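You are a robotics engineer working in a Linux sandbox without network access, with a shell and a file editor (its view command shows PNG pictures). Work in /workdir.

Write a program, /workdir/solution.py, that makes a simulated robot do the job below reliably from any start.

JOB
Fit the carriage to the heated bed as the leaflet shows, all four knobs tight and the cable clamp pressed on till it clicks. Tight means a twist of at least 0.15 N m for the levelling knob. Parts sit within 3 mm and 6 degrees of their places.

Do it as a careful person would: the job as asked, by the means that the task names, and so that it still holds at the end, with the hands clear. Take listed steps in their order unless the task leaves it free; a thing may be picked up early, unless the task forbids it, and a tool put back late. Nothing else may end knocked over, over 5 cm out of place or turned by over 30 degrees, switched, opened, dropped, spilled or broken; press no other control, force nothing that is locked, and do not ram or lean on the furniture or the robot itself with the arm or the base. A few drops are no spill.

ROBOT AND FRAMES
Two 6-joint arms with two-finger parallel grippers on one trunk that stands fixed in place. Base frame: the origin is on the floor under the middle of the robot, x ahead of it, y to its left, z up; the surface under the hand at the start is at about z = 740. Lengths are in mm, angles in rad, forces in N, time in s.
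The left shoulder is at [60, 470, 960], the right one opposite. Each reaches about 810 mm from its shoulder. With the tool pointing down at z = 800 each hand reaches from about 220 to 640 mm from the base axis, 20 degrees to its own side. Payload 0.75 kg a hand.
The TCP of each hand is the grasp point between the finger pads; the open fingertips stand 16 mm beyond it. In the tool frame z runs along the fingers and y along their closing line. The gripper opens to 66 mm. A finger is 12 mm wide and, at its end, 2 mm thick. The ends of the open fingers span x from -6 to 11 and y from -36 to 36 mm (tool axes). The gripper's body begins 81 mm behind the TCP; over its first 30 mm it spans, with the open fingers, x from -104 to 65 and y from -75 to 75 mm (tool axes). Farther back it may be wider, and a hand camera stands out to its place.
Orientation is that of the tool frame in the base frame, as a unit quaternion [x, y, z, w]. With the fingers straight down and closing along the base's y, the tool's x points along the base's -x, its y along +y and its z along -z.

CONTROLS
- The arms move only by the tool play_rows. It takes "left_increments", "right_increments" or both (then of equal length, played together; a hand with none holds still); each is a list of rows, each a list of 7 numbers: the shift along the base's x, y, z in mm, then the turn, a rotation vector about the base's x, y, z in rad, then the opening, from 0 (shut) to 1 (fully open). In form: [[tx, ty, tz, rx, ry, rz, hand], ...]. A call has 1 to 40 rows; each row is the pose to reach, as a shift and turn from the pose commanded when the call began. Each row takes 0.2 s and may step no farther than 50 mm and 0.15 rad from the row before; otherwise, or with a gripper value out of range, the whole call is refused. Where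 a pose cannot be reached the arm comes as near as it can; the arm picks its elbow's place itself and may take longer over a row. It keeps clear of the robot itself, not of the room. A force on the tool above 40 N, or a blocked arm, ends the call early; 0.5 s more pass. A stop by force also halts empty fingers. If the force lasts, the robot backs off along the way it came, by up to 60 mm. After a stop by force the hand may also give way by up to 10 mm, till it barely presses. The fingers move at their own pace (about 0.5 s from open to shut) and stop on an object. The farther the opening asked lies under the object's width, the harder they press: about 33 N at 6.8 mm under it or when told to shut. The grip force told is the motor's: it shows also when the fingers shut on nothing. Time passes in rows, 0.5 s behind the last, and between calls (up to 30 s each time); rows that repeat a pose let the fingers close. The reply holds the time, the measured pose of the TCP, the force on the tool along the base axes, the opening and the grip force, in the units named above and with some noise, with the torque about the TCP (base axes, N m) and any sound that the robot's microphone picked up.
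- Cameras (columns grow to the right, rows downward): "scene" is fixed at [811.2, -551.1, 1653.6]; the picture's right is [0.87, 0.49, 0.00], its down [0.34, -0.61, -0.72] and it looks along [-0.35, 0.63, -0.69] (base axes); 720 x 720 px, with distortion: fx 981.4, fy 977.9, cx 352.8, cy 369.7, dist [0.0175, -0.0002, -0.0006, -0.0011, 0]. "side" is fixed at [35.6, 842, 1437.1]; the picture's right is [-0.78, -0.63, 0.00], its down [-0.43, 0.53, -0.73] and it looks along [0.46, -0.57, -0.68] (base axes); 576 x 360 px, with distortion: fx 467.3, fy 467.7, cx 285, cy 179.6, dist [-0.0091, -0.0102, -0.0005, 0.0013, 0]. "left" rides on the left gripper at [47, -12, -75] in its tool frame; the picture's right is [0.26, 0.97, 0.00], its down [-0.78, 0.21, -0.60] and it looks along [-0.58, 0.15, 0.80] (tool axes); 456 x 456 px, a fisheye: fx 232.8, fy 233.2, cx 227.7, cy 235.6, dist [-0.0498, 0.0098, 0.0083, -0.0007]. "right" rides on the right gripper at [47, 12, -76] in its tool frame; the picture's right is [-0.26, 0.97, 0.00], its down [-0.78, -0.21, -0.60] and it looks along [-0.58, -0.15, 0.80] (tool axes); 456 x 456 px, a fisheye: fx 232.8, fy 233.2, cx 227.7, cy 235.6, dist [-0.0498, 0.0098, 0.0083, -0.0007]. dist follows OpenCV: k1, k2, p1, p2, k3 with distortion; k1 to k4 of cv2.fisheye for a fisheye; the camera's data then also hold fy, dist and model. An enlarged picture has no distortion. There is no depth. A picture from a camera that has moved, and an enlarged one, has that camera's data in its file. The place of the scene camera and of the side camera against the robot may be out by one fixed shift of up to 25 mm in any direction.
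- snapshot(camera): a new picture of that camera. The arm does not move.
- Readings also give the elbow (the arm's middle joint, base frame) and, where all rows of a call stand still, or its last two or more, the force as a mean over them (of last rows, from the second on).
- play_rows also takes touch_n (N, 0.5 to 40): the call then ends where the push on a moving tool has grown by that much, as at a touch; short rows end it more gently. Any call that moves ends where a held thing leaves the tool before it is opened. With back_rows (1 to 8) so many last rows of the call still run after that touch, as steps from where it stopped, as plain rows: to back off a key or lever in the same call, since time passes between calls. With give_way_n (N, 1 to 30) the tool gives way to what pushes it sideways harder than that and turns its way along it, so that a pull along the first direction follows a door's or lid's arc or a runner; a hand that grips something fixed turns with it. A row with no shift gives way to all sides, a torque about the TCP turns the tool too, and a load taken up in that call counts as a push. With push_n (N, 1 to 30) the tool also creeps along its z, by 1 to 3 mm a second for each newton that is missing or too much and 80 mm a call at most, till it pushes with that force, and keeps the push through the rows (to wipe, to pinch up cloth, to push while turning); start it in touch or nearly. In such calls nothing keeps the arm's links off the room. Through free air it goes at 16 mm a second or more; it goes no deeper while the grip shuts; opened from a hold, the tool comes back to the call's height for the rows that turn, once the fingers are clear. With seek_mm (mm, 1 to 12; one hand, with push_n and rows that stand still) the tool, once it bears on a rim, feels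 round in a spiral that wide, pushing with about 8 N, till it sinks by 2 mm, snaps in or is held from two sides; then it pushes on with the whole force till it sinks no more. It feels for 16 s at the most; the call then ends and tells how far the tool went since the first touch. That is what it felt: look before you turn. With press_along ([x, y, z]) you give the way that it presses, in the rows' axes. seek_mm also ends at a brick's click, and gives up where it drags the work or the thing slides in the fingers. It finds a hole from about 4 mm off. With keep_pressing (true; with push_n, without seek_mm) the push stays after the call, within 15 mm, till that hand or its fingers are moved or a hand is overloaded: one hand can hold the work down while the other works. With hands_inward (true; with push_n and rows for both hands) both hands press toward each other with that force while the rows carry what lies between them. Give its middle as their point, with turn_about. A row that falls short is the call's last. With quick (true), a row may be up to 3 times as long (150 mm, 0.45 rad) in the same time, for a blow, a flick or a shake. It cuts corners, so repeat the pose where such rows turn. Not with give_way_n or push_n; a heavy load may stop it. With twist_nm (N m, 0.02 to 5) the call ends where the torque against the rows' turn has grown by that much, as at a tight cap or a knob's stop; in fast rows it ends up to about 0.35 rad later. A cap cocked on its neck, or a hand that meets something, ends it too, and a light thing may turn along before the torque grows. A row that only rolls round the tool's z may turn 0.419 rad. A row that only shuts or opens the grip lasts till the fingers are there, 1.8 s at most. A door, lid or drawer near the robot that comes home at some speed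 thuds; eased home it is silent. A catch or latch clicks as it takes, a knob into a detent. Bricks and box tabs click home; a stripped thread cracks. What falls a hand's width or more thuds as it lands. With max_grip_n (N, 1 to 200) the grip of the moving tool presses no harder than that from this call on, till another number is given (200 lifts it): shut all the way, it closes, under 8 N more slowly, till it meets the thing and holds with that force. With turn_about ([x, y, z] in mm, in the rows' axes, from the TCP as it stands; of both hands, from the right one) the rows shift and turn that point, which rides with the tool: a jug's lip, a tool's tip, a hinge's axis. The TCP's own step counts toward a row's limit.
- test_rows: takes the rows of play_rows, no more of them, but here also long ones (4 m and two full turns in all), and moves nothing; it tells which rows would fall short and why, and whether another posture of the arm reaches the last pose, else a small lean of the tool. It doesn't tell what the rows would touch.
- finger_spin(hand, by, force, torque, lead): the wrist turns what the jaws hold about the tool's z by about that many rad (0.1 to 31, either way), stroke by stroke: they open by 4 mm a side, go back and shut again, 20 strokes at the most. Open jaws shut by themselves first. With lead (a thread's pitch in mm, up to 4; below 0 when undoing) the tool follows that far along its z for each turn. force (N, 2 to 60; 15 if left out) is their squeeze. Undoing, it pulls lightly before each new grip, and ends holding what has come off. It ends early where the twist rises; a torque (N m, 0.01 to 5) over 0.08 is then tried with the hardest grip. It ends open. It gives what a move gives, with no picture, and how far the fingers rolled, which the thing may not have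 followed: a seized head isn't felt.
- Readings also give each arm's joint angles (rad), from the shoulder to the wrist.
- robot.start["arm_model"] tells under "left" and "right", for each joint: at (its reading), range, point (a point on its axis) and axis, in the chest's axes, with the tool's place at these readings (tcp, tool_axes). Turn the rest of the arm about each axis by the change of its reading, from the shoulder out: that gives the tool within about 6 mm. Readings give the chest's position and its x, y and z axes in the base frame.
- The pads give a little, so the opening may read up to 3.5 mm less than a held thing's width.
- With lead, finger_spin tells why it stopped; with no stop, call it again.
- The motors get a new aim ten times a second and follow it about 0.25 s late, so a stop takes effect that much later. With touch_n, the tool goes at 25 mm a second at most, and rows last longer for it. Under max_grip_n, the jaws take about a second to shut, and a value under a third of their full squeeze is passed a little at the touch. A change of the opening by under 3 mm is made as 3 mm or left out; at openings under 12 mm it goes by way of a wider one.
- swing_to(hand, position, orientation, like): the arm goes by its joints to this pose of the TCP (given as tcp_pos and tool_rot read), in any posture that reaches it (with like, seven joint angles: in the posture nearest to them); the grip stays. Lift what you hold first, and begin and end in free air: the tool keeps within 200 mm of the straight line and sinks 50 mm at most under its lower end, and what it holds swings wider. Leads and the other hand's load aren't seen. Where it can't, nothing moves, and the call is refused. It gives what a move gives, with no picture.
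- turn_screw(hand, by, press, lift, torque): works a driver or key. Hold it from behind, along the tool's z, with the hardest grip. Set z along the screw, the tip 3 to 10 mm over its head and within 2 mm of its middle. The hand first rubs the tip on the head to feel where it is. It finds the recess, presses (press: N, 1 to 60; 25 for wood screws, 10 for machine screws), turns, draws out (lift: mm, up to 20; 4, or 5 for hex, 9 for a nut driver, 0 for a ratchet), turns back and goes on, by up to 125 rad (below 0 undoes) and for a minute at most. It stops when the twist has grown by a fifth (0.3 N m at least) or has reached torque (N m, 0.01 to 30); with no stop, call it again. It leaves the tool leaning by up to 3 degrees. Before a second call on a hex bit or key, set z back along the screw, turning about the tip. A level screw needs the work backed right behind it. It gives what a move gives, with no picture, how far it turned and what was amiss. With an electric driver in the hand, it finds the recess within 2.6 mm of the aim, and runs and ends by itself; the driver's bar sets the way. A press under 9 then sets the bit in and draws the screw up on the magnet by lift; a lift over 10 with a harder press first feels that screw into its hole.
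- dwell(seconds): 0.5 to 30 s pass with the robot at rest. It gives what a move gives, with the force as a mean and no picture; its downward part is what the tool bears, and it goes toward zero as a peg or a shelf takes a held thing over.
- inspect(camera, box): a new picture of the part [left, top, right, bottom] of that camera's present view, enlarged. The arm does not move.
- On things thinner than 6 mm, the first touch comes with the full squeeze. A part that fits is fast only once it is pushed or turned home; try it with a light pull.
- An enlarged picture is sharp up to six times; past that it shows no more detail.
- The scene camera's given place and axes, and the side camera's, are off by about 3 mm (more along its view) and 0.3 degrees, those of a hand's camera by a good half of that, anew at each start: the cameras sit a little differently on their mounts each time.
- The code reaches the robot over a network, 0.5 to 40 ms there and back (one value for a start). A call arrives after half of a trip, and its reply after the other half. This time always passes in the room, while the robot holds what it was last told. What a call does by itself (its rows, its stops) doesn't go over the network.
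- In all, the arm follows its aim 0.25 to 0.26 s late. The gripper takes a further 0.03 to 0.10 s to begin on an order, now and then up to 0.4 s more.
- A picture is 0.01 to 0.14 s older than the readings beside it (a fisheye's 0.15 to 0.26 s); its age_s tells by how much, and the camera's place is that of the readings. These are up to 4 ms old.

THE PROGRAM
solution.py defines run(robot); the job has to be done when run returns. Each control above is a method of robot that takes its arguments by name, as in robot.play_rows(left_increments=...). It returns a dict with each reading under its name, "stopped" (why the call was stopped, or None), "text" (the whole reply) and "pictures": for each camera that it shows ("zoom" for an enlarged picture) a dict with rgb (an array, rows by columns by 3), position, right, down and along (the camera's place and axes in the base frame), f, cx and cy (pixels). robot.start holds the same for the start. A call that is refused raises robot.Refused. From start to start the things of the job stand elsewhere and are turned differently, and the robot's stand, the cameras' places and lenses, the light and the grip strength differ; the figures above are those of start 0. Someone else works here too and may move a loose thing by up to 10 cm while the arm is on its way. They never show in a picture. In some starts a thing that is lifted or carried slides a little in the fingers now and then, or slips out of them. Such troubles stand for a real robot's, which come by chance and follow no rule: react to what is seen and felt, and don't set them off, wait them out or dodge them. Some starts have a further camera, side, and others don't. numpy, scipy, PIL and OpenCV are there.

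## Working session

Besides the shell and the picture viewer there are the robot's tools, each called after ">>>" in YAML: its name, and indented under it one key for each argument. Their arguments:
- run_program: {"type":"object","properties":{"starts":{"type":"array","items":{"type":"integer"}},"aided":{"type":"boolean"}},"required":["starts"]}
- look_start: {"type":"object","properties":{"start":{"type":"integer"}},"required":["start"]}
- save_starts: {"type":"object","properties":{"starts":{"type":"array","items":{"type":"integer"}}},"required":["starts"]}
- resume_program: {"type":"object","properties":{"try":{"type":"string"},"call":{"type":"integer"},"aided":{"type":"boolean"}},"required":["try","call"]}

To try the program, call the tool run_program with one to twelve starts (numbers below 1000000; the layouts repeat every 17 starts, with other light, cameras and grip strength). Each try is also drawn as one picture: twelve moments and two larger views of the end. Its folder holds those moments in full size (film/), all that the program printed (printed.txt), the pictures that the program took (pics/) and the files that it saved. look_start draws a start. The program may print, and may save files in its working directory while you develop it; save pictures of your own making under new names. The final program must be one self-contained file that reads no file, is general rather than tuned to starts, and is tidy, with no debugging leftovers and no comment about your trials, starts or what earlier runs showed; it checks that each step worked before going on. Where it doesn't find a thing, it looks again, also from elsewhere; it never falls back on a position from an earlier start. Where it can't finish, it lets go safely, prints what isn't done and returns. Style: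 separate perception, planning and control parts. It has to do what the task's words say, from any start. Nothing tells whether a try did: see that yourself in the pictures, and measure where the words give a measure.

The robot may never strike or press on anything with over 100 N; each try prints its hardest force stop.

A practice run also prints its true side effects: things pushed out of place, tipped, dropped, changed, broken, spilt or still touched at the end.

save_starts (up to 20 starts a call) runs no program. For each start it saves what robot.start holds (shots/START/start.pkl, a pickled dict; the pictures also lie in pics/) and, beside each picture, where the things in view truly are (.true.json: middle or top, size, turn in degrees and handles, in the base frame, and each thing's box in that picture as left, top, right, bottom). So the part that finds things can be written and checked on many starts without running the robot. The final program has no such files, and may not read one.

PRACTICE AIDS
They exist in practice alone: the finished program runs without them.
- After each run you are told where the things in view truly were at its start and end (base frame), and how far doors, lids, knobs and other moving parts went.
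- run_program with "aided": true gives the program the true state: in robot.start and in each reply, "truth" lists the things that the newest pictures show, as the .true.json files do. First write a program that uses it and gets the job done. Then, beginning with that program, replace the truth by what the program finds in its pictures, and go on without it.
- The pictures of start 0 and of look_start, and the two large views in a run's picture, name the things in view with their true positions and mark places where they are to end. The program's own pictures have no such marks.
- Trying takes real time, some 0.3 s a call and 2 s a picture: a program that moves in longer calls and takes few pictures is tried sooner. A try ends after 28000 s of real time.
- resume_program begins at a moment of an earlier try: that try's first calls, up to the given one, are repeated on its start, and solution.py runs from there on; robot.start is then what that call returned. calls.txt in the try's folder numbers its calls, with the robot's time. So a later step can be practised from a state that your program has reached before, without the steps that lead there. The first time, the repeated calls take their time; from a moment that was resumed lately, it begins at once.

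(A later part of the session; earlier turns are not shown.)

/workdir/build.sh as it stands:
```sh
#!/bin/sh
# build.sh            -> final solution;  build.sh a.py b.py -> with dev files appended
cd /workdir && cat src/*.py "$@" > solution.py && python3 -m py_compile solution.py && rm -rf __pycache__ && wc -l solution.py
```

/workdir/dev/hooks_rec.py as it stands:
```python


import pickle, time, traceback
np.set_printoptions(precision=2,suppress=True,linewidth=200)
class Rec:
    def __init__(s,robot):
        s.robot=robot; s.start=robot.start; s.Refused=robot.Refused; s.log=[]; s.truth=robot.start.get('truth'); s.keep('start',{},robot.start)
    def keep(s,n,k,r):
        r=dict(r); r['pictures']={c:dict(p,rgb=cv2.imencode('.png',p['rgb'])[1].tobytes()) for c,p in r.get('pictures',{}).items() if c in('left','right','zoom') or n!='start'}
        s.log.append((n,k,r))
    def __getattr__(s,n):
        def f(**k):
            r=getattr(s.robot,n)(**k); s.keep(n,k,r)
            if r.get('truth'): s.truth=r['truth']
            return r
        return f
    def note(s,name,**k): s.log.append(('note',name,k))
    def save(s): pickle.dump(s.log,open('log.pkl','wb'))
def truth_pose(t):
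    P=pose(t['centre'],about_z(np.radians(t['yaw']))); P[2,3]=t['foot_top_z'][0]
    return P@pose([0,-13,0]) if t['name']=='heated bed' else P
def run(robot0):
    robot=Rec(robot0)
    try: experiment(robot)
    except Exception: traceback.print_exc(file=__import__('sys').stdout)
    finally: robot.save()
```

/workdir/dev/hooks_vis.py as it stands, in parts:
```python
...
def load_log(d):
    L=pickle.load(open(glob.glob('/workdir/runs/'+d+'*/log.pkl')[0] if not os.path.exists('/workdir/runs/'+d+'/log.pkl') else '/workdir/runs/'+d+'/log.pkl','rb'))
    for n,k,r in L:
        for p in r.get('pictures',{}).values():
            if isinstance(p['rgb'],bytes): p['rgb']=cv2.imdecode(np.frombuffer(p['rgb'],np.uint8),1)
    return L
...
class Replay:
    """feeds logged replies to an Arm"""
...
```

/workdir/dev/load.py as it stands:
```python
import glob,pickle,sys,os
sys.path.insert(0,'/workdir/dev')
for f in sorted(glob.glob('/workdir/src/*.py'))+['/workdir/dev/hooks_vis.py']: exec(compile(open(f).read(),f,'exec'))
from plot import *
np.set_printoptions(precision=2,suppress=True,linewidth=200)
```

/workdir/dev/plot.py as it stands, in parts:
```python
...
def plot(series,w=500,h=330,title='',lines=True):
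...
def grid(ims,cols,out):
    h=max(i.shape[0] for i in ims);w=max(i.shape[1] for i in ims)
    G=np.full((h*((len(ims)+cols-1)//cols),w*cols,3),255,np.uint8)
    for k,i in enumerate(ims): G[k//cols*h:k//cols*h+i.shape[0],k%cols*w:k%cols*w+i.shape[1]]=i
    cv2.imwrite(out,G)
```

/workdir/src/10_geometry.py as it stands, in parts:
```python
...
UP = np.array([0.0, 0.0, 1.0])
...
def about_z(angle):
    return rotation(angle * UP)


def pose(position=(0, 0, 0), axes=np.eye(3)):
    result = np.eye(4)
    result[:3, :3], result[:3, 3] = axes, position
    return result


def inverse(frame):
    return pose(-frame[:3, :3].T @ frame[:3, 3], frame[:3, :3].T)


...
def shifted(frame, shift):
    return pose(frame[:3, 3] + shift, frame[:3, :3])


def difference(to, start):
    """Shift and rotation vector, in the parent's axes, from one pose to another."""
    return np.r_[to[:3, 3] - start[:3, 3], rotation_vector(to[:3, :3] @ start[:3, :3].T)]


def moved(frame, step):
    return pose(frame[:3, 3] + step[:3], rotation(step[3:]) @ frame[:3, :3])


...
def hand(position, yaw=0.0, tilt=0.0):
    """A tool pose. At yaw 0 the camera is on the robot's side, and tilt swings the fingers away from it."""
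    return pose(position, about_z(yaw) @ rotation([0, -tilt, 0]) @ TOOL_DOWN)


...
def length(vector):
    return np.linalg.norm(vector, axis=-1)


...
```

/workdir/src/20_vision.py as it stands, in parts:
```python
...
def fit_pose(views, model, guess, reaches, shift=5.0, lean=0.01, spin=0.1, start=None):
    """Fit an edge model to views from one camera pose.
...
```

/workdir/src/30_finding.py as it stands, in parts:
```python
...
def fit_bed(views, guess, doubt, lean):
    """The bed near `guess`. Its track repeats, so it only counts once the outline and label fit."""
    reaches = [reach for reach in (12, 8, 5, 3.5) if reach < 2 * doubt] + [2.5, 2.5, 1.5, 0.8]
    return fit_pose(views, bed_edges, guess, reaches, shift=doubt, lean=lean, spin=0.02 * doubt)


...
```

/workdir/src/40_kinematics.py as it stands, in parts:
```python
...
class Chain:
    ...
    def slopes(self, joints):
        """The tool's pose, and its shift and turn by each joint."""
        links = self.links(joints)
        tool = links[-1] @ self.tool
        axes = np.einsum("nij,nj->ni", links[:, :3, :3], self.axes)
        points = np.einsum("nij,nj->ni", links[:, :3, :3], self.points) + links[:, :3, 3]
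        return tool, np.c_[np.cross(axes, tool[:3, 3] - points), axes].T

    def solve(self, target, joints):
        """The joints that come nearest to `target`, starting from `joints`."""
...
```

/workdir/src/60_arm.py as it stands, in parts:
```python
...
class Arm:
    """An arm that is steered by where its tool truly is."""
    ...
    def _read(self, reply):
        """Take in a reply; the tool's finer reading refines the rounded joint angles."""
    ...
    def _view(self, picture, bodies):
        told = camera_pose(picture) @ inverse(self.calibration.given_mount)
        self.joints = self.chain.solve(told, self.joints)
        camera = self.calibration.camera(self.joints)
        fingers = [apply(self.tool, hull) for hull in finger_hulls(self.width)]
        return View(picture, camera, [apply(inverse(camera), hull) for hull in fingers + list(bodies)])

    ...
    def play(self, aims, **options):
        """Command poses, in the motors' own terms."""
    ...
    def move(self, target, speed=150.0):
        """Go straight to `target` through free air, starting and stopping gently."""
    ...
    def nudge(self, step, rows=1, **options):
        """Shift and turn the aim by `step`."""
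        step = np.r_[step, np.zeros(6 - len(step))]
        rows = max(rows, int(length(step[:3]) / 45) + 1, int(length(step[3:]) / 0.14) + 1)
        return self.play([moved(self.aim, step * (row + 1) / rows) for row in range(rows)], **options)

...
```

>>> run_program:
  starts: [16,3]
  aided: true

```text
start 16: the program ran to its end; ended at 272 s after 379 calls; force stops 0; side effects: none; picture: runs/011_start16/film.png
truly, at the start (base frame, mm): heated bed middle [472.0, 296.0, 758.0], turned -98.0 degrees; bed carriage middle [481.0, 538.0, 752.0], turned -83.0 degrees; silicone spacer middle [314.0, 170.0, 749.0], turned -112.0 degrees; silicone spacer middle [354.0, 66.0, 749.0], turned -120.0 degrees; silicone spacer middle [440.0, -43.0, 749.0], turned -109.0 degrees; silicone spacer middle [300.0, -11.0, 749.0], turned -120.0 degrees; cable clamp middle [478.0, 55.0, 747.0], turned -87.0 degrees; levelling knob middle [421.0, 110.0, 747.0], turned -86.0 degrees; levelling knob middle [410.0, 23.0, 747.0], turned -109.0 degrees; levelling knob middle [541.0, 113.0, 747.0], turned -98.0 degrees; levelling knob middle [604.0, 112.0, 747.0], turned -102.0 degrees; terminal block middle [370.0, -280.0, 750.0], turned -90.0 degrees; plug-in relay middle [370.0, -335.0, 751.0], turned -90.0 degrees; plug-in relay middle [370.0, -390.0, 751.0], turned -90.0 degrees; main board middle [490.0, -370.0, 752.0], turned -90.0 degrees
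truly, at the end (base frame, mm): heated bed middle [472.0, 296.0, 758.0], turned -98.0 degrees; bed carriage middle [481.0, 538.0, 752.0], turned -83.0 degrees; silicone spacer middle [314.0, 170.0, 749.0], turned -112.0 degrees; silicone spacer middle [354.0, 66.0, 749.0], turned -120.0 degrees; silicone spacer middle [440.0, -43.0, 749.0], turned -109.0 degrees; silicone spacer middle [300.0, -11.0, 749.0], turned -120.0 degrees; cable clamp middle [478.0, 55.0, 747.0], turned -87.0 degrees; levelling knob middle [421.0, 110.0, 747.0], turned -86.0 degrees; levelling knob middle [410.0, 23.0, 747.0], turned -109.0 degrees; levelling knob middle [541.0, 113.0, 747.0], turned -98.0 degrees; levelling knob middle [604.0, 112.0, 747.0], turned -102.0 degrees; plug-in relay middle [370.0, -390.0, 751.0], turned -90.0 degrees; plug-in relay middle [370.0, -335.0, 751.0], turned -90.0 degrees; main board middle [490.0, -370.0, 752.0], turned -90.0 degrees; controller casing middle [490.0, -530.0, 769.0], turned -90.0 degrees; leaflet middle [796.0, 363.0, 873.0], turned -82.0 degrees
0 0.88 1035 [ 0.03  1.2   0.46  0.16  0.46 -0.03] miss [ 3.69 -2.76  5.24]
1 0.83 892 [-2.26  1.27 -0.33 -0.55 -0.18 -0.08] miss [ 3.99 -2.72  4.71]
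2 1.00 313 [ 0.5   0.88 -0.42  1.4   0.57 -0.18] miss [ 1.33 -1.63  1.57]
3 0.98 902 [-0.77 -0.1   0.32  0.23 -0.19  0.09] miss [-3.07 -2.61 -0.16]
4 0.96 714 [ 0.7  -0.17  0.3  -0.2   0.03 -0.1 ] miss [ 1.45 -2.45  0.96]
5 0.72 822 [ 0.61  0.32 -0.09  0.1   0.01 -0.04] miss [ 0.85 -0.17  1.73]
6 0.90 774 [ 0.98 -0.51  0.71  0.18  0.07 -0.16] miss [ 2.87 -0.86 -1.48]
7 1.00 78 [ 0.93  3.07 -3.57  2.11 -2.48 -0.64] miss [-0.4   0.57 -0.94]
8 1.00 116 [ 1.06  1.01 -1.56 -0.07 -0.91 -0.06] miss [ 0.84  3.89 -3.06]
9 0.00 0 [0. 0. 0. 0. 0. 0.] miss [ 0.51  1.3  -7.21]
misfit [1.57 2.15 3.51 3.28 2.34 1.34 0.62 1.75 1.91] errors [  0.04  -1.83  -7.44 -20.76 -37.34 -10.32   2.34   1.78   0.89   4.47  -1.28  -0.32] bed err [13.41  3.29  0.69  0.    0.    0.01]

start 3: the program ran to its end; ended at 273 s after 379 calls; force stops 0; side effects: none; picture: runs/011_start3/film.png
truly, at the start (base frame, mm): heated bed middle [470.0, 287.0, 758.0], turned -89.0 degrees; bed carriage middle [452.0, 516.0, 752.0], turned -127.0 degrees; silicone spacer middle [467.0, 120.0, 749.0], turned -54.0 degrees; silicone spacer middle [387.0, 44.0, 749.0], turned -123.0 degrees; silicone spacer middle [367.0, -11.0, 749.0], turned -107.0 degrees; silicone spacer middle [371.0, -87.0, 749.0], turned -106.0 degrees; cable clamp middle [459.0, -89.0, 747.0], turned -71.0 degrees; levelling knob middle [411.0, 119.0, 747.0], turned -103.0 degrees; levelling knob middle [446.0, 32.0, 747.0], turned -94.0 degrees; levelling knob middle [533.0, 123.0, 747.0], turned -61.0 degrees; levelling knob middle [576.0, 36.0, 747.0], turned -70.0 degrees; leaflet middle [736.0, 351.0, 873.0], turned -98.0 degrees; terminal block middle [370.0, -280.0, 750.0], turned -90.0 degrees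; plug-in relay middle [370.0, -335.0, 751.0], turned -90.0 degrees
truly, at the end (base frame, mm): heated bed middle [470.0, 287.0, 758.0], turned -89.0 degrees; bed carriage middle [452.0, 516.0, 752.0], turned -127.0 degrees; silicone spacer middle [467.0, 120.0, 749.0], turned -54.0 degrees; silicone spacer middle [387.0, 44.0, 749.0], turned -123.0 degrees; silicone spacer middle [367.0, -11.0, 749.0], turned -107.0 degrees; silicone spacer middle [371.0, -87.0, 749.0], turned -106.0 degrees; cable clamp middle [459.0, -89.0, 747.0], turned -71.0 degrees; levelling knob middle [411.0, 119.0, 747.0], turned -103.0 degrees; levelling knob middle [446.0, 32.0, 747.0], turned -94.0 degrees; levelling knob middle [533.0, 123.0, 747.0], turned -61.0 degrees; levelling knob middle [576.0, 36.0, 747.0], turned -70.0 degrees; plug-in relay middle [370.0, -390.0, 751.0], turned -90.0 degrees; plug-in relay middle [370.0, -335.0, 751.0], turned -90.0 degrees; terminal block middle [370.0, -280.0, 750.0], turned -90.0 degrees; main board middle [490.0, -370.0, 752.0], turned -90.0 degrees; controller casing middle [490.0, -530.0, 769.0], turned -90.0 degrees
0 0.92 1050 [ 0.   -2.92  0.74  0.02  0.37 -0.17] miss [-2.6   1.11  0.51]
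1 0.74 887 [-1.27  1.14 -0.43 -0.36 -0.21 -0.14] miss [ 1.94 -1.18  4.81]
2 0.98 345 [ 3.52  2.98 -1.14  0.94  0.73 -0.25] miss [ 3.3  -1.04  2.96]
3 0.98 918 [-0.71 -0.83  0.11  0.05 -0.17  0.  ] miss [-0.8  -0.35  0.59]
4 0.96 702 [ 3.26 -1.79  1.7  -0.36 -0.08 -0.  ] miss [ 1.11 -2.5   1.73]
5 0.78 857 [ 0.75  0.48  0.39 -0.11 -0.01 -0.09] miss [-2.05 -0.9   1.38]
6 0.92 797 [ 1.67 -0.82  1.87  0.07 -0.05 -0.13] miss [ 1.75  1.38 -0.06]
7 1.00 85 [ 1.32 -0.61  2.25  0.72  0.35  0.36] miss [-1.46  1.86 -2.09]
8 0.94 122 [ 1.15  1.19 -1.28 -0.25 -1.05 -0.18] miss [-1.46  2.63 -3.84]
9 0.00 0 [0. 0. 0. 0. 0. 0.] miss [-0.81 -0.08 -8.25]
misfit [2.11 1.03 3.07 3.51 2.61 3.96 1.63 3.04 1.72 2.25] errors [  0.06  -1.47  -4.07 -71.07  30.1  -72.59   2.32   0.18  -1.74   1.97  -3.35   0.18] bed err [ 1.11 12.46  0.51  0.    0.    0.67]
```

```bash
cd /workdir/dev && cat > t17.py <<'E'
from load import *
out={}
for run in sys.argv[1:]:
    L=load_log(run); cal=[k for n,t,k in L if n=='note' and t=='cal'][0]; a=Arm(Replay(L),'left'); a.calibration.errors=cal['errors']; D=[]
    for n,k,r in L[1:]:
        if n=='play_rows': a._read(r); last=r; qread=a.joints.copy()
        if n=='snapshot': p=r['pictures']['left']
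        if n=='note' and k=='m':
            v=a._view(p,()); f=fit_bed([v],cal['bed'],3,.02); f=fit_pose([v],bed_edges,f.pose,[.8,.6],lean=.03)
            true=cal['bed']@inverse(f.pose)@a.tool
            D.append(dict(tag=r['tag'],aim=a.chain.solve(r['aim'],a.joints),q=a.joints.copy(),qread=qread,true=true,qt=a.chain.solve(true,a.joints)-a.calibration.offsets,tool=a.tool,T=r['T'],age=p['age_s'],F=last['left_ft_force'],M=last['left_ft_torque'],count=f.count))
    out[run]=D; pickle.dump((a.chain,a.calibration.errors,D),open('m_%s.pkl'%run,'wb')) if 0 else pickle.dump(D,open('m_%s.pkl'%run,'wb'))
    print(run,[round(d['age'],2) for d in D[:8]])
E
python3 t17.py 011_start16 011_start3 && cat > t18.py <<'E'
from load import *
ims=[];ims2=[]
for run in('011_start16','011_start3'):
  D=pickle.load(open('m_%s.pkl'%run,'rb')); n=len(D)//2
  for half in(D[:n],D[n:]):
    for j in range(6):
        d=[x for x in half if x['tag']=='j%d'%j]; q0=half[3]['q'][j]; t0=half[3]['qt'][j]
        A=[(x['aim'][j]-q0)*1e3 for x in d]
        ims.append(plot([(A,[(x['q'][j]-q0)*1e3 for x in d]),(A,[(x['qt'][j]-t0)*1e3 for x in d])],330,280,'j%d'%j))
    E=np.array([difference(x['true'],x['tool']) for x in half]); i=range(len(E))
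    ims2.append(plot([(i,E[:,k]) for k in range(3)],990,280,'true-read xyz')); ims2.append(plot([(i,E[:,3+k]*1e3) for k in range(3)],990,280,'rot mrad'))
grid(ims,6,'../v/a.png'); grid(ims2,2,'../v/b.png')
E
python3 t18.py
```

```text
011_start16 [0.22, 0.19, 0.21, 0.22, 0.22, 0.21, 0.22, 0.2]
011_start3 [0.21, 0.23, 0.21, 0.22, 0.21, 0.23, 0.21, 0.22]
```

View /workdir/v/a.png

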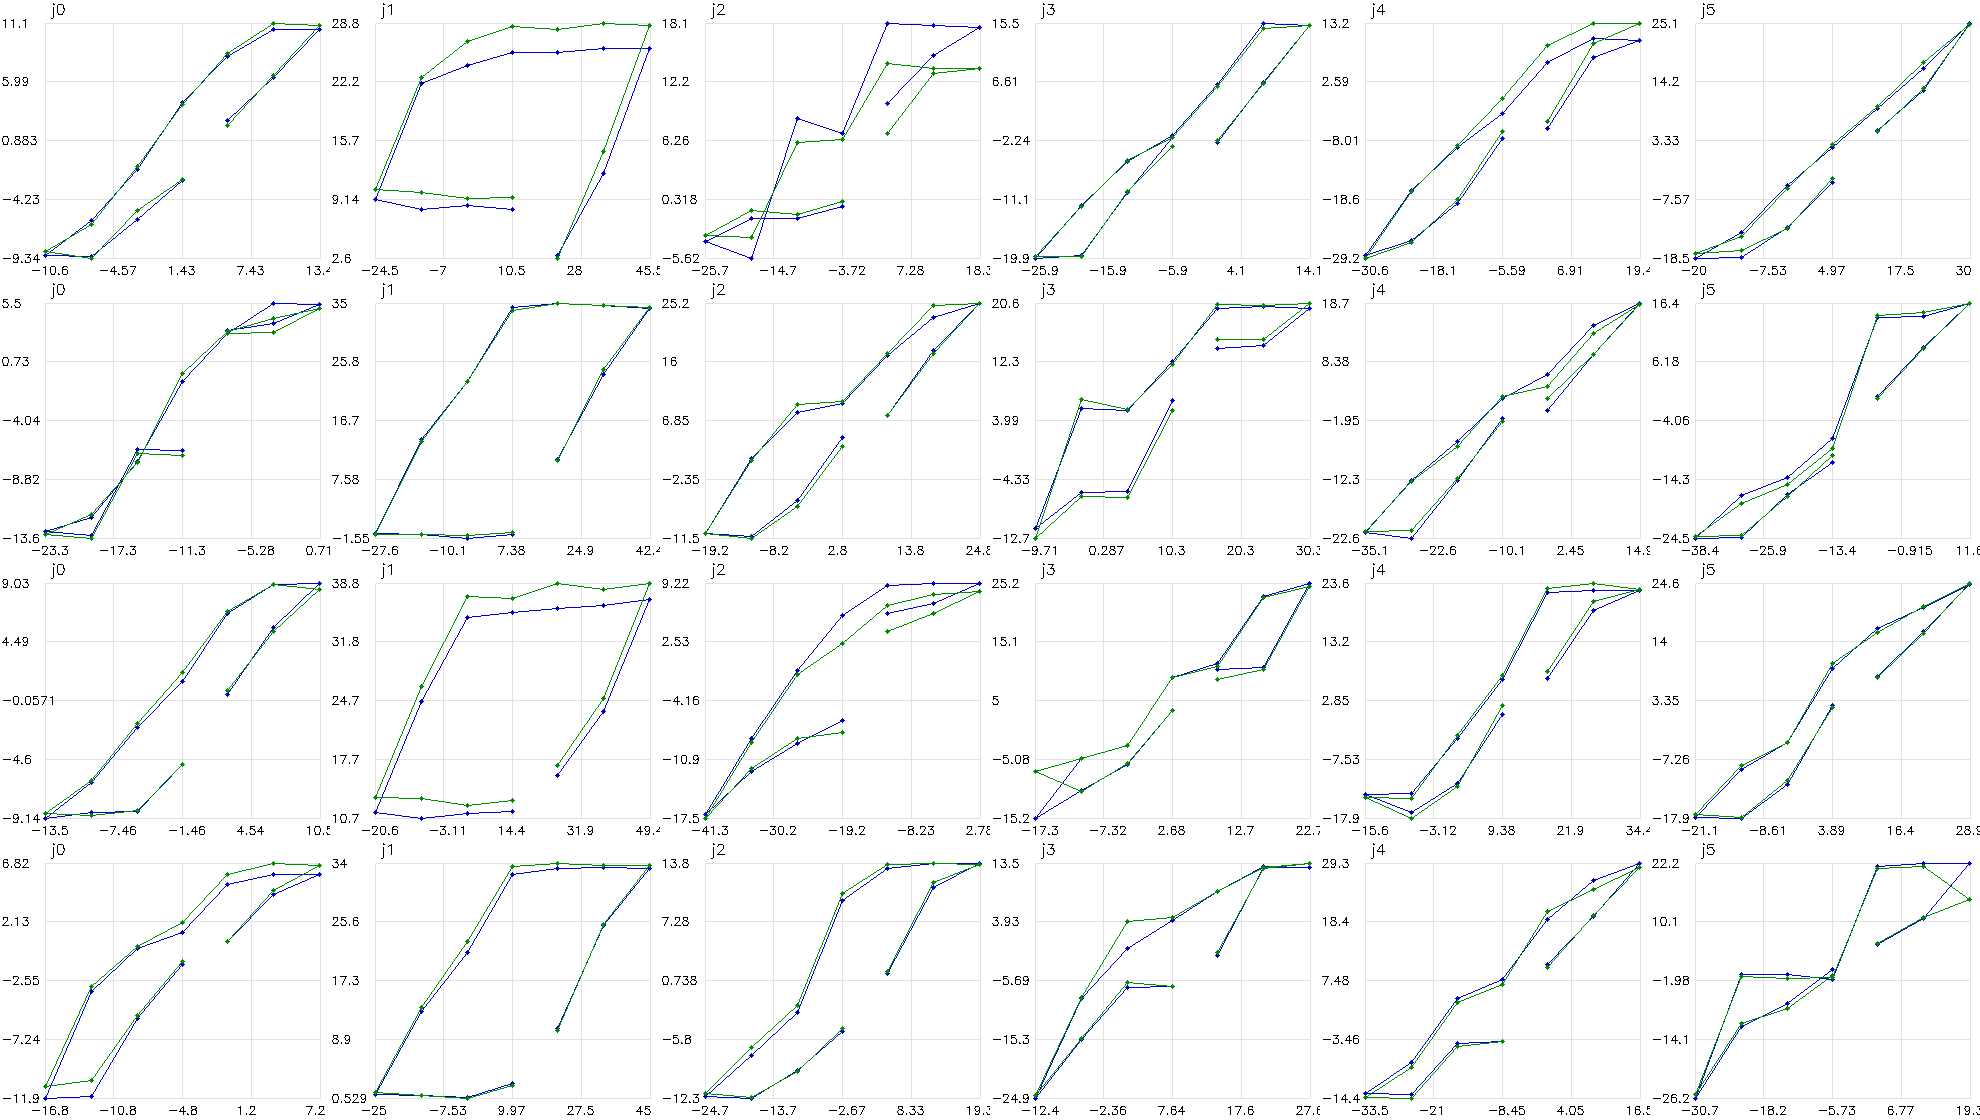

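View /workdir/v/b.png

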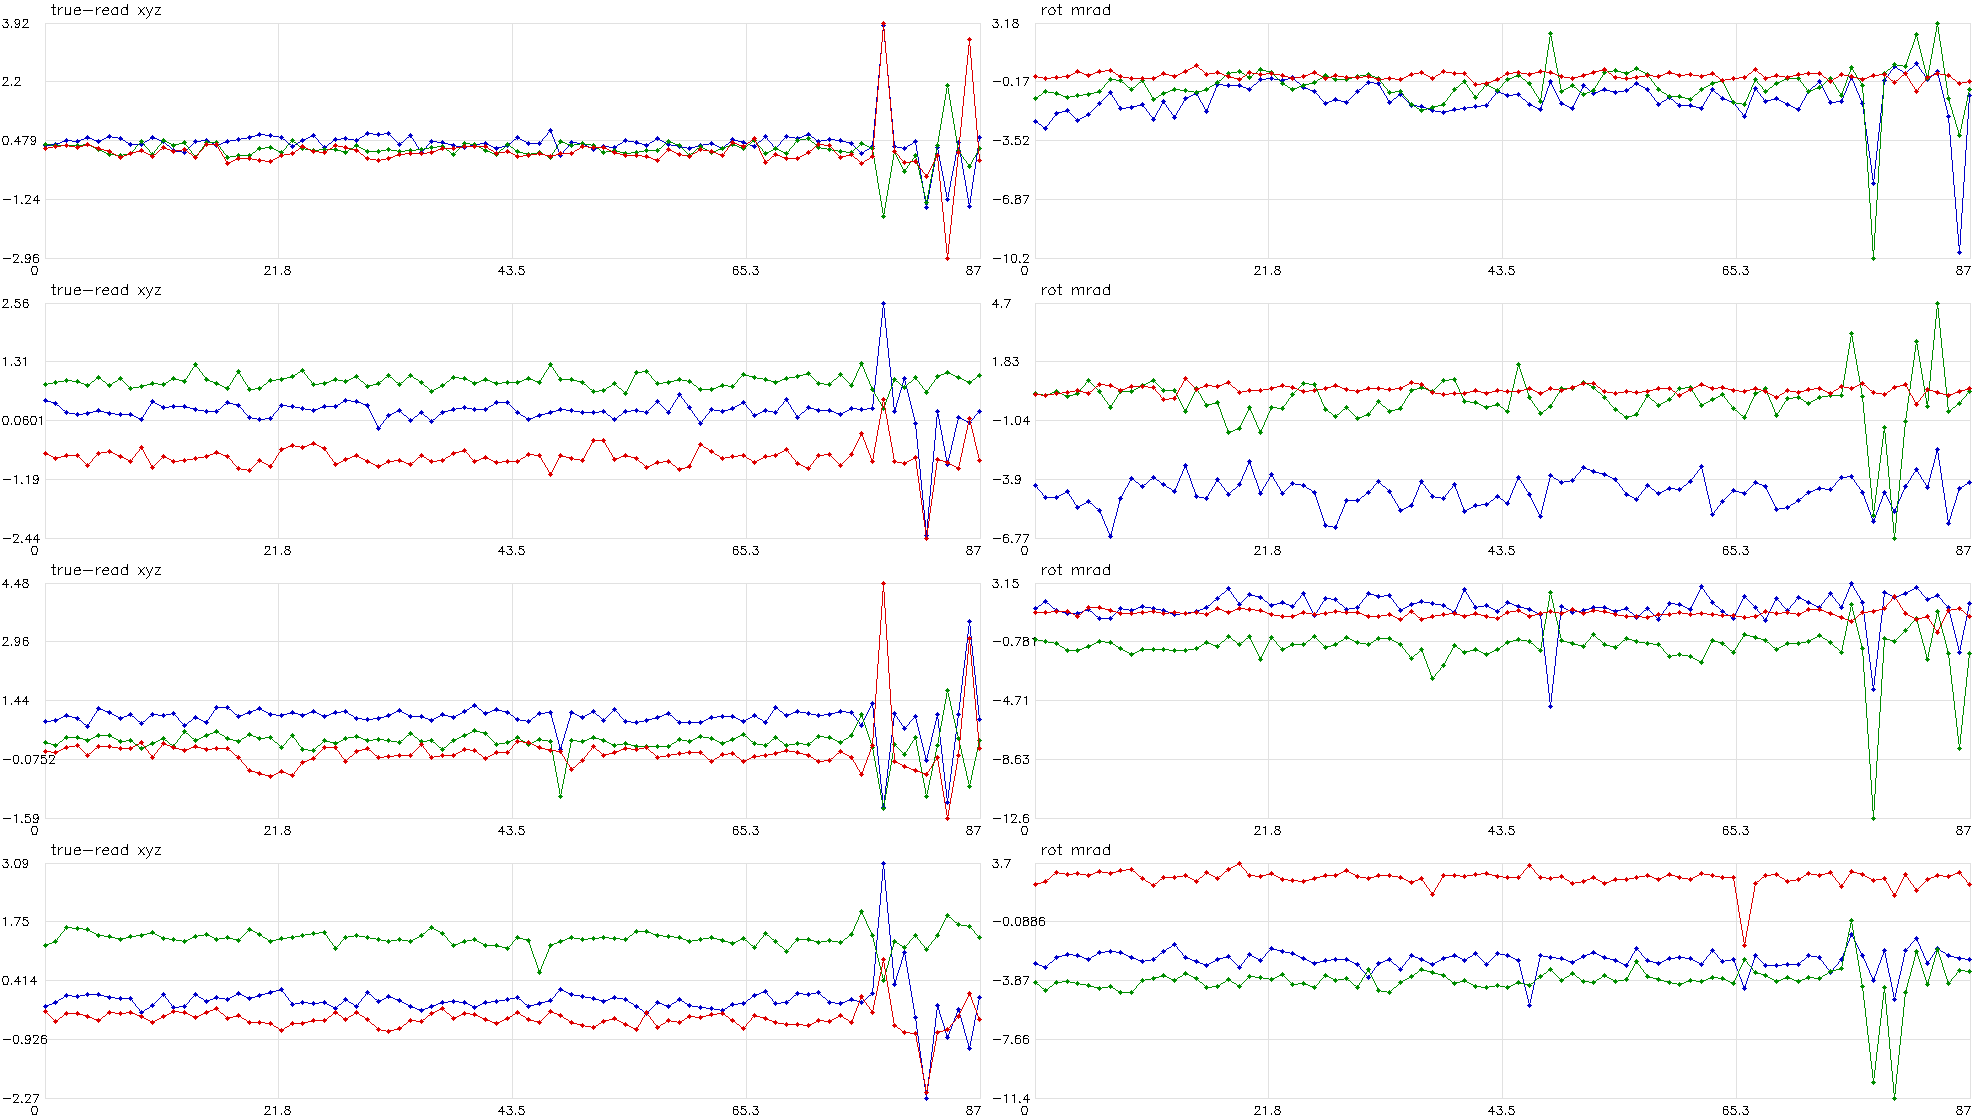

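```bash
cd /workdir && cat > dev/e8.py <<'E'
def experiment(robot):
    L=Arm(robot,'left'); out={}
    for P in ([540,215,830],[410,375,830]):
        T=hand(P,0.3); u=np.r_[np.array(P[:2])-[60,470],0]; u=u/length(u); t=np.cross(UP,u)
        for name,d in (('tan',t),('rad',u),('down',-UP)):
            for kick in (0,.03):
                L.move(shifted(T,-d*40)); L.move(T,60); L.nudge(d*8); L.nudge(d*4); L.play([L.aim]*3); p0=L.tool; E=[]
                for i in range(20):
                    A=shifted(L.aim,d*.3)
                    L.play(([A@pose(axes=about_z(kick))] if kick else [])+[A,A]); E.append(difference(L.tool,p0))
                E=np.array(E); out[(P[0],name,kick)]=np.c_[E[:,:3]@np.array([t,u,-UP]).T,E[:,3:]]
            L.move(shifted(T,-d*40)); L.move(T,60); L.nudge(d*8); L.play([L.aim]*3)
            p0=L.tool; E=[]; L.nudge(d*5); E.append(difference(L.tool,p0))
            for i in range(15): L.play([L.aim]); E.append(difference(L.tool,p0))
            E=np.array(E); out[(P[0],name,'creep')]=np.c_[E[:,:3]@np.array([t,u,-UP]).T,E[:,3:]]
    pickle.dump(out,open('out.pkl','wb'))
E
./build.sh dev/hooks_rec.py dev/x_common.py dev/e8.py
```

```text
879 solution.py
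```

>>> run_program:
  starts: [16]
  aided: true

```text
start 16: the program ran to its end; ended at 427 s after 420 calls; force stops 0; side effects: none; picture: runs/012_start16/film.png
truly, at the start (base frame, mm): heated bed middle [472.0, 296.0, 758.0], turned -98.0 degrees; bed carriage middle [481.0, 538.0, 752.0], turned -83.0 degrees; silicone spacer middle [314.0, 170.0, 749.0], turned -112.0 degrees; silicone spacer middle [354.0, 66.0, 749.0], turned -120.0 degrees; silicone spacer middle [440.0, -43.0, 749.0], turned -109.0 degrees; silicone spacer middle [300.0, -11.0, 749.0], turned -120.0 degrees; cable clamp middle [478.0, 55.0, 747.0], turned -87.0 degrees; levelling knob middle [421.0, 110.0, 747.0], turned -86.0 degrees; levelling knob middle [410.0, 23.0, 747.0], turned -109.0 degrees; levelling knob middle [541.0, 113.0, 747.0], turned -98.0 degrees; levelling knob middle [604.0, 112.0, 747.0], turned -102.0 degrees; terminal block middle [370.0, -280.0, 750.0], turned -90.0 degrees; plug-in relay middle [370.0, -335.0, 751.0], turned -90.0 degrees; plug-in relay middle [370.0, -390.0, 751.0], turned -90.0 degrees; main board middle [490.0, -370.0, 752.0], turned -90.0 degrees
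truly, at the end (base frame, mm): heated bed middle [472.0, 296.0, 758.0], turned -98.0 degrees; bed carriage middle [481.0, 538.0, 752.0], turned -83.0 degrees; silicone spacer middle [314.0, 170.0, 749.0], turned -112.0 degrees; silicone spacer middle [354.0, 66.0, 749.0], turned -120.0 degrees; silicone spacer middle [440.0, -43.0, 749.0], turned -109.0 degrees; silicone spacer middle [300.0, -11.0, 749.0], turned -120.0 degrees; cable clamp middle [478.0, 55.0, 747.0], turned -87.0 degrees; levelling knob middle [421.0, 110.0, 747.0], turned -86.0 degrees; levelling knob middle [410.0, 23.0, 747.0], turned -109.0 degrees; levelling knob middle [541.0, 113.0, 747.0], turned -98.0 degrees; terminal block middle [370.0, -280.0, 750.0], turned -90.0 degrees; plug-in relay middle [370.0, -335.0, 751.0], turned -90.0 degrees; leaflet middle [796.0, 363.0, 873.0], turned -82.0 degrees; plug-in relay middle [370.0, -390.0, 751.0], turned -90.0 degrees; main board middle [490.0, -370.0, 752.0], turned -90.0 degrees
```

```bash
cd /workdir/dev && python3 - <<'E'
from load import *
o=pickle.load(open('../runs/012_start16/out.pkl','rb'))
grid([plot([(range(len(E)),E[:,k]) for k in range(3)],330,260,str(n)) for n,E in o.items()],6,'../v/a.png')
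E
```

```text
(no output)
```

View /workdir/v/a.png

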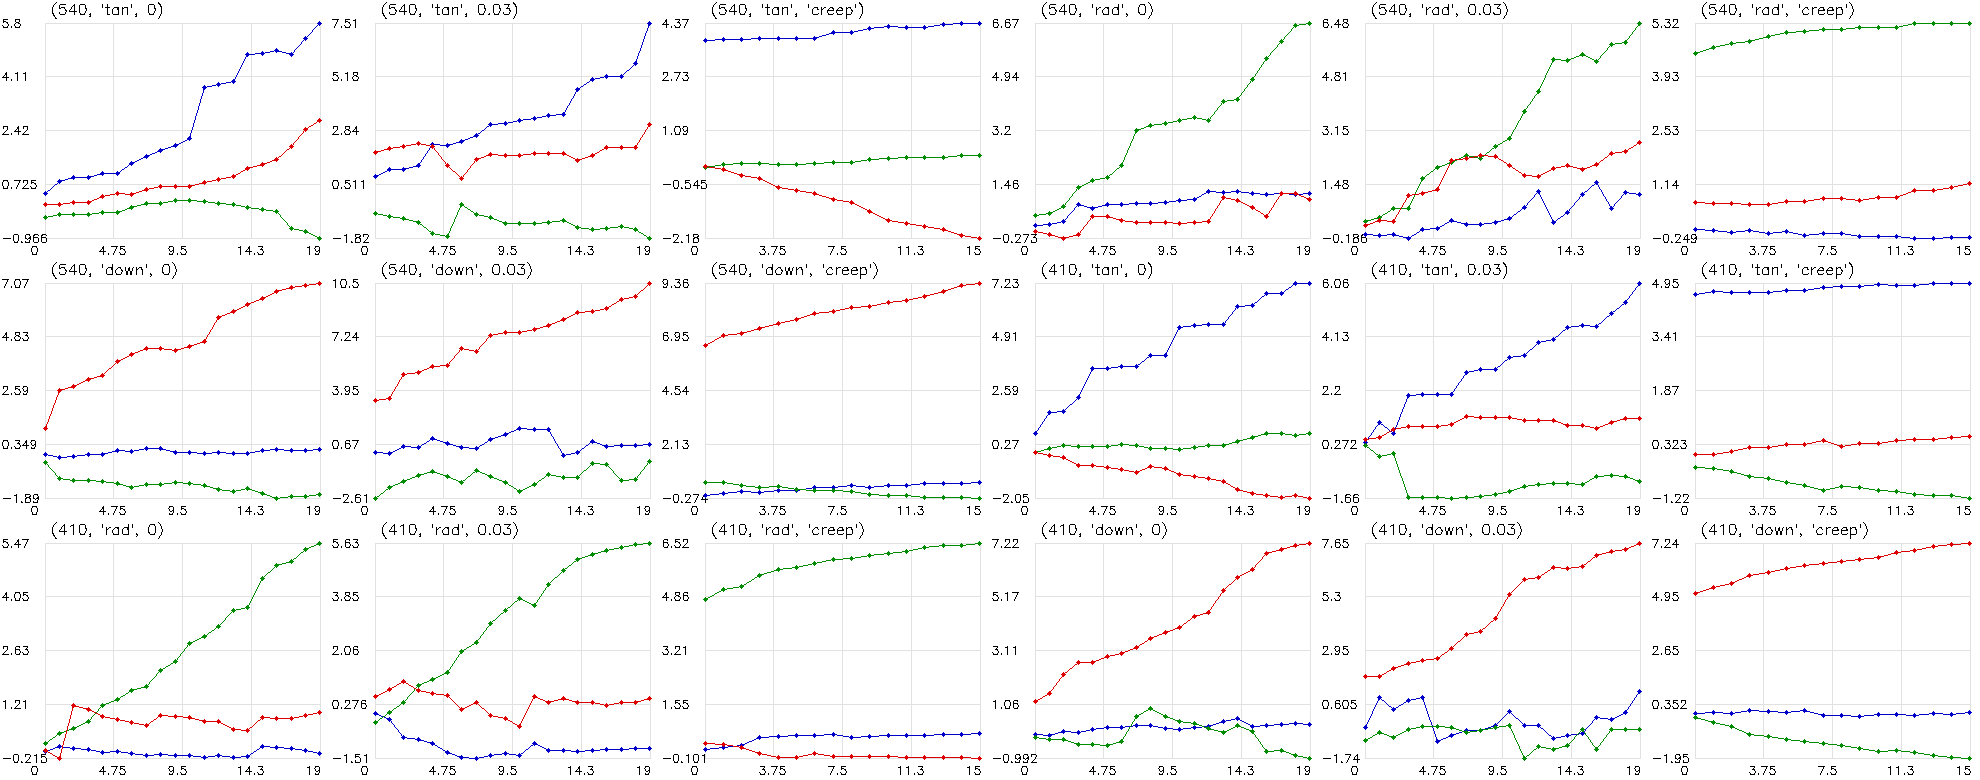

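```bash
cd /workdir/dev && cat > t19.py <<'E'
from load import *
L=load_log('012_start16'); a=Arm(Replay(L),'left'); aim=a.aim.copy(); D=[]
for n,k,r in L[1:]:
    if n!='play_rows': continue
    a._read(r); row=np.array(k['left_increments'][-1][:6]); aim=moved(aim,row)
    F=np.r_[r.get('left_mean force',r['left_ft_force']),np.array(r['left_ft_torque'])*1000]
    tool,J=a.chain.slopes(a.joints); D.append(np.r_[a.chain.solve(aim,a.joints)-a.joints,J.T@F/1000,a.joints])
D=np.array(D); ims=[]
for j in range(6):
    s=slice(3,210); p=np.polyfit(D[s,j],D[s,6+j],1); print(j,p)
    i=range(207); ims.append(plot([(i,D[s,j]*1e3),(i,(D[s,6+j]-p[1])/p[0]*1e3)],1500,250,'j%d'%j)); ims[-1]=np.hstack([ims[-1],plot([(D[s,j]*1e3,D[s,6+j])],400,250,'',False)])
grid(ims,1,'../v/a.png')
E
python3 t19.py
```

```text
0 [-30.61   0.06]
1 [-1.11  0.12]
2 [-219.96   -6.26]
3 [-7.6   0.05]
4 [207.72  -3.17]
5 [-1.8  0. ]
```

View /workdir/v/a.png

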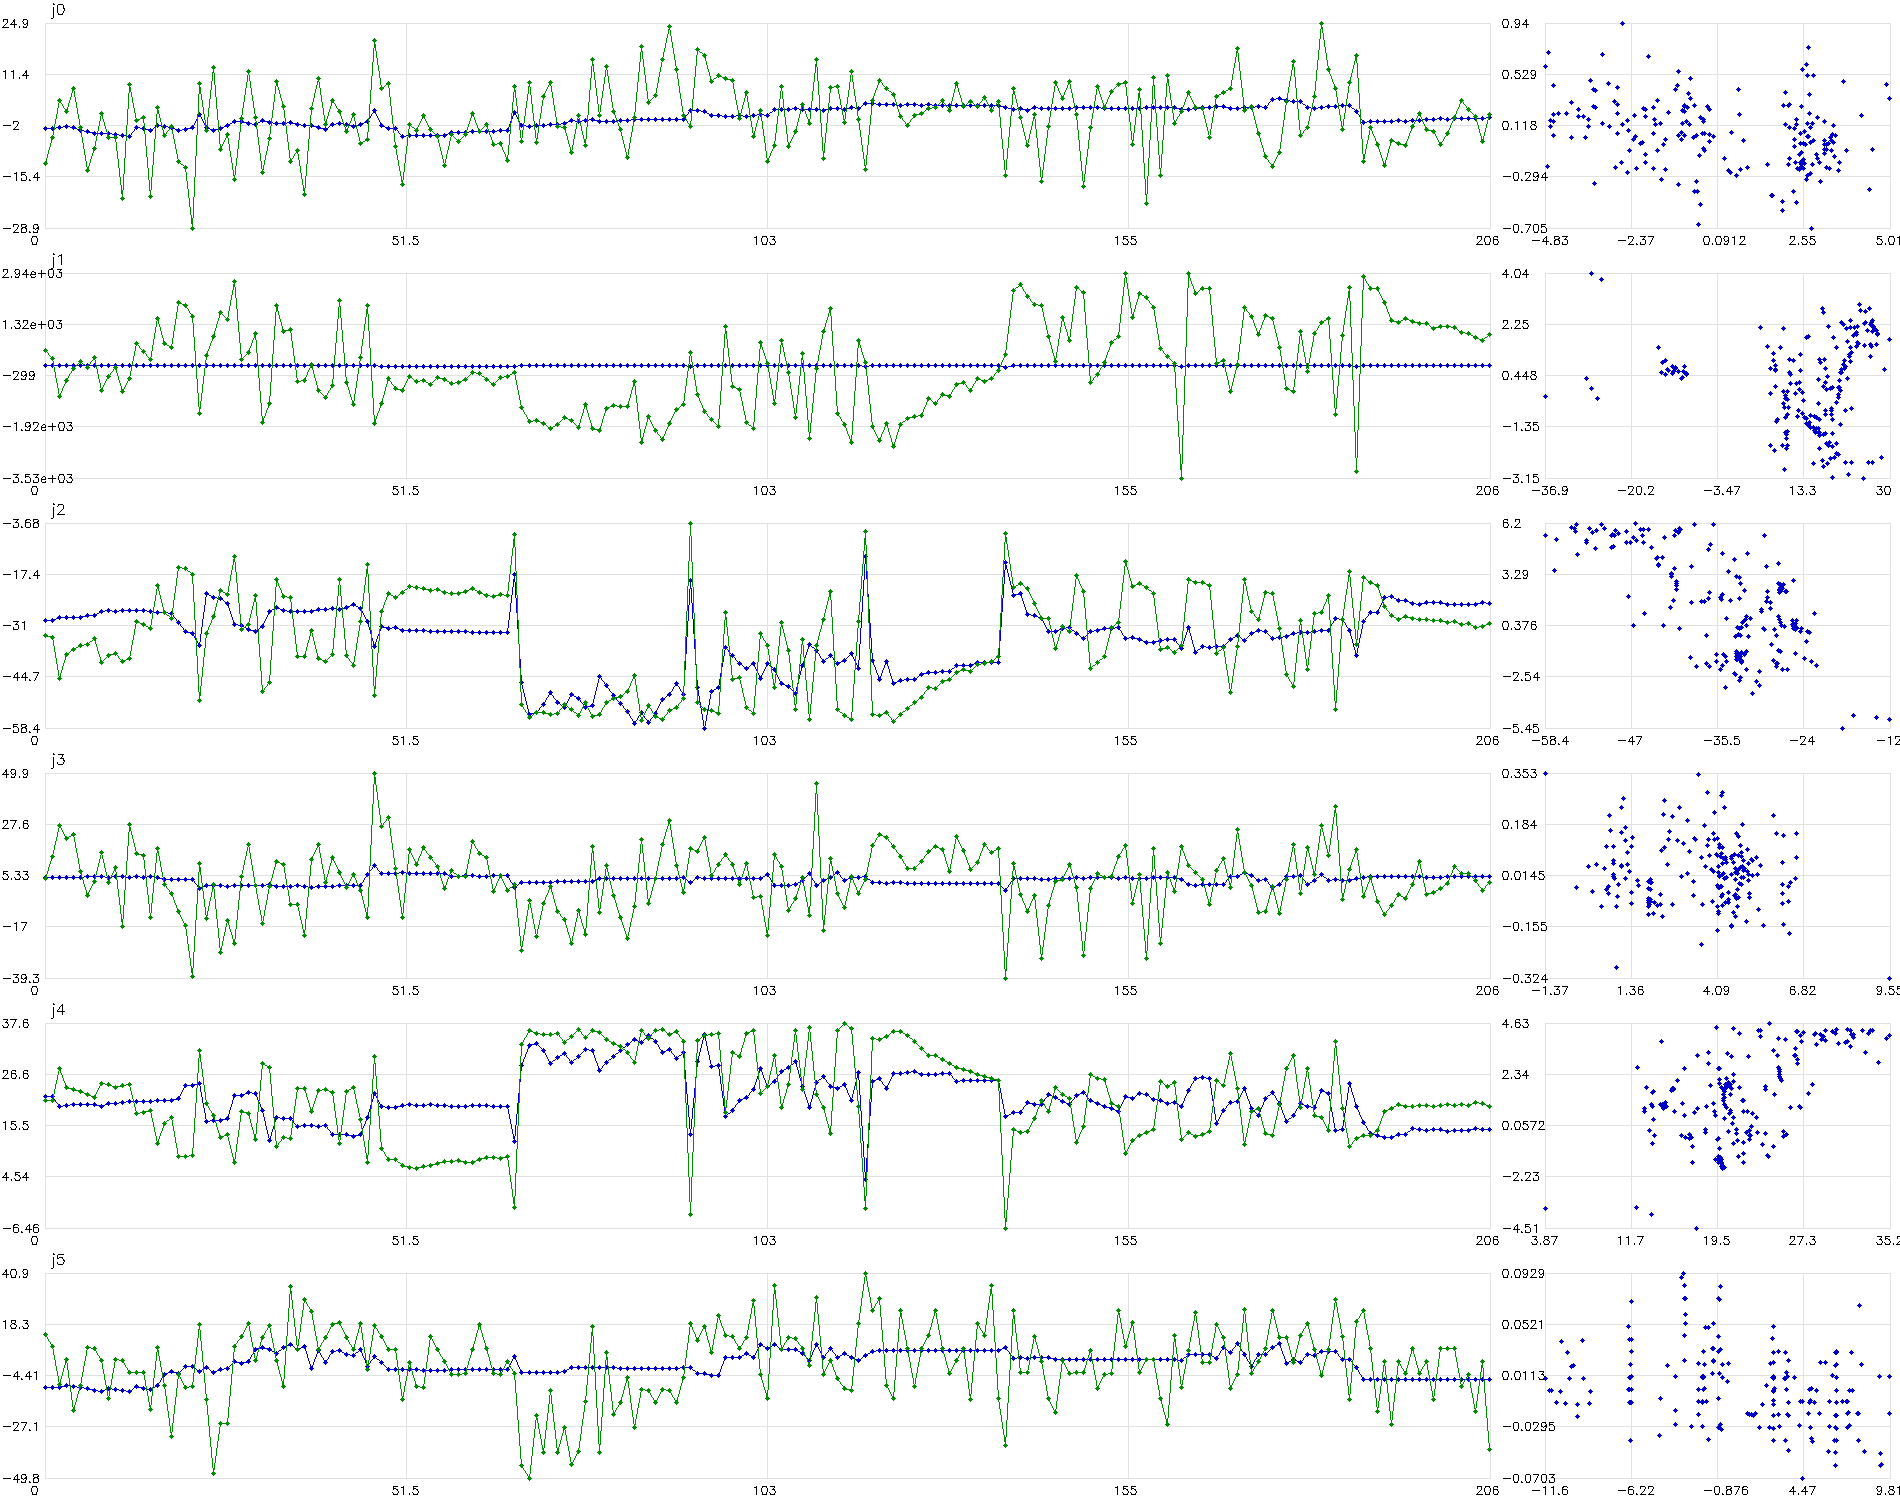

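```bash
cd /workdir && cat > dev/e9.py <<'E'
def experiment(robot):
    L=Arm(robot,'left'); rng=np.random.default_rng(0)
    for P in ([540,215,830],[410,375,830],[400,215,830]):
        T=hand(P,0.3); u=np.r_[np.array(P[:2])-[60,470],0]; u=u/length(u); t=np.cross(UP,u); B=np.array([t,u,UP])
        L.move(shifted(T,[0,0,30])); L.move(T,60); A0=L.aim.copy()
        V={'plain10':[[0,0,15],[0,0,30],[0,0,20],[0,0,10]],
           'side10':[[0,0,15],[7,7,30],[7,7,30],[0,0,30],[0,0,20],[0,0,10]],
           'diag':[[0,0,15],[9,9,30],[9,9,30],[6,6,20],[3,3,10]],
           'onerow':[[0,0,15],[7,7,30],[7,7,30]],
           'slow':[[0,0,15],[7,7,30],[7,7,30],[0,0,30]]+[[0,0,z] for z in(24,18,14,10,8,6,4,2)],
           'short':[[0,0,8],[0,0,8],[0,0,4]]}
        for name,W in V.items():
          for amp in(0,1):
            E=[]
            for i in range(8):
                d=rng.uniform(-1,1,3)*amp; A=shifted(A0,d@B)
                L.play([shifted(A,np.array(w)@B) for w in W]+[A,A,A]); e=difference(L.tool,T); E.append(np.r_[B@e[:3]-d,B@e[3:]*1e3])
            E=np.array(E)[1:]; print(P[:2],name,amp,'mean',E.mean(0)[:3],'sd',E.std(0))
E
./build.sh dev/hooks_rec.py dev/x_common.py dev/e9.py
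```

```text
881 solution.py
```

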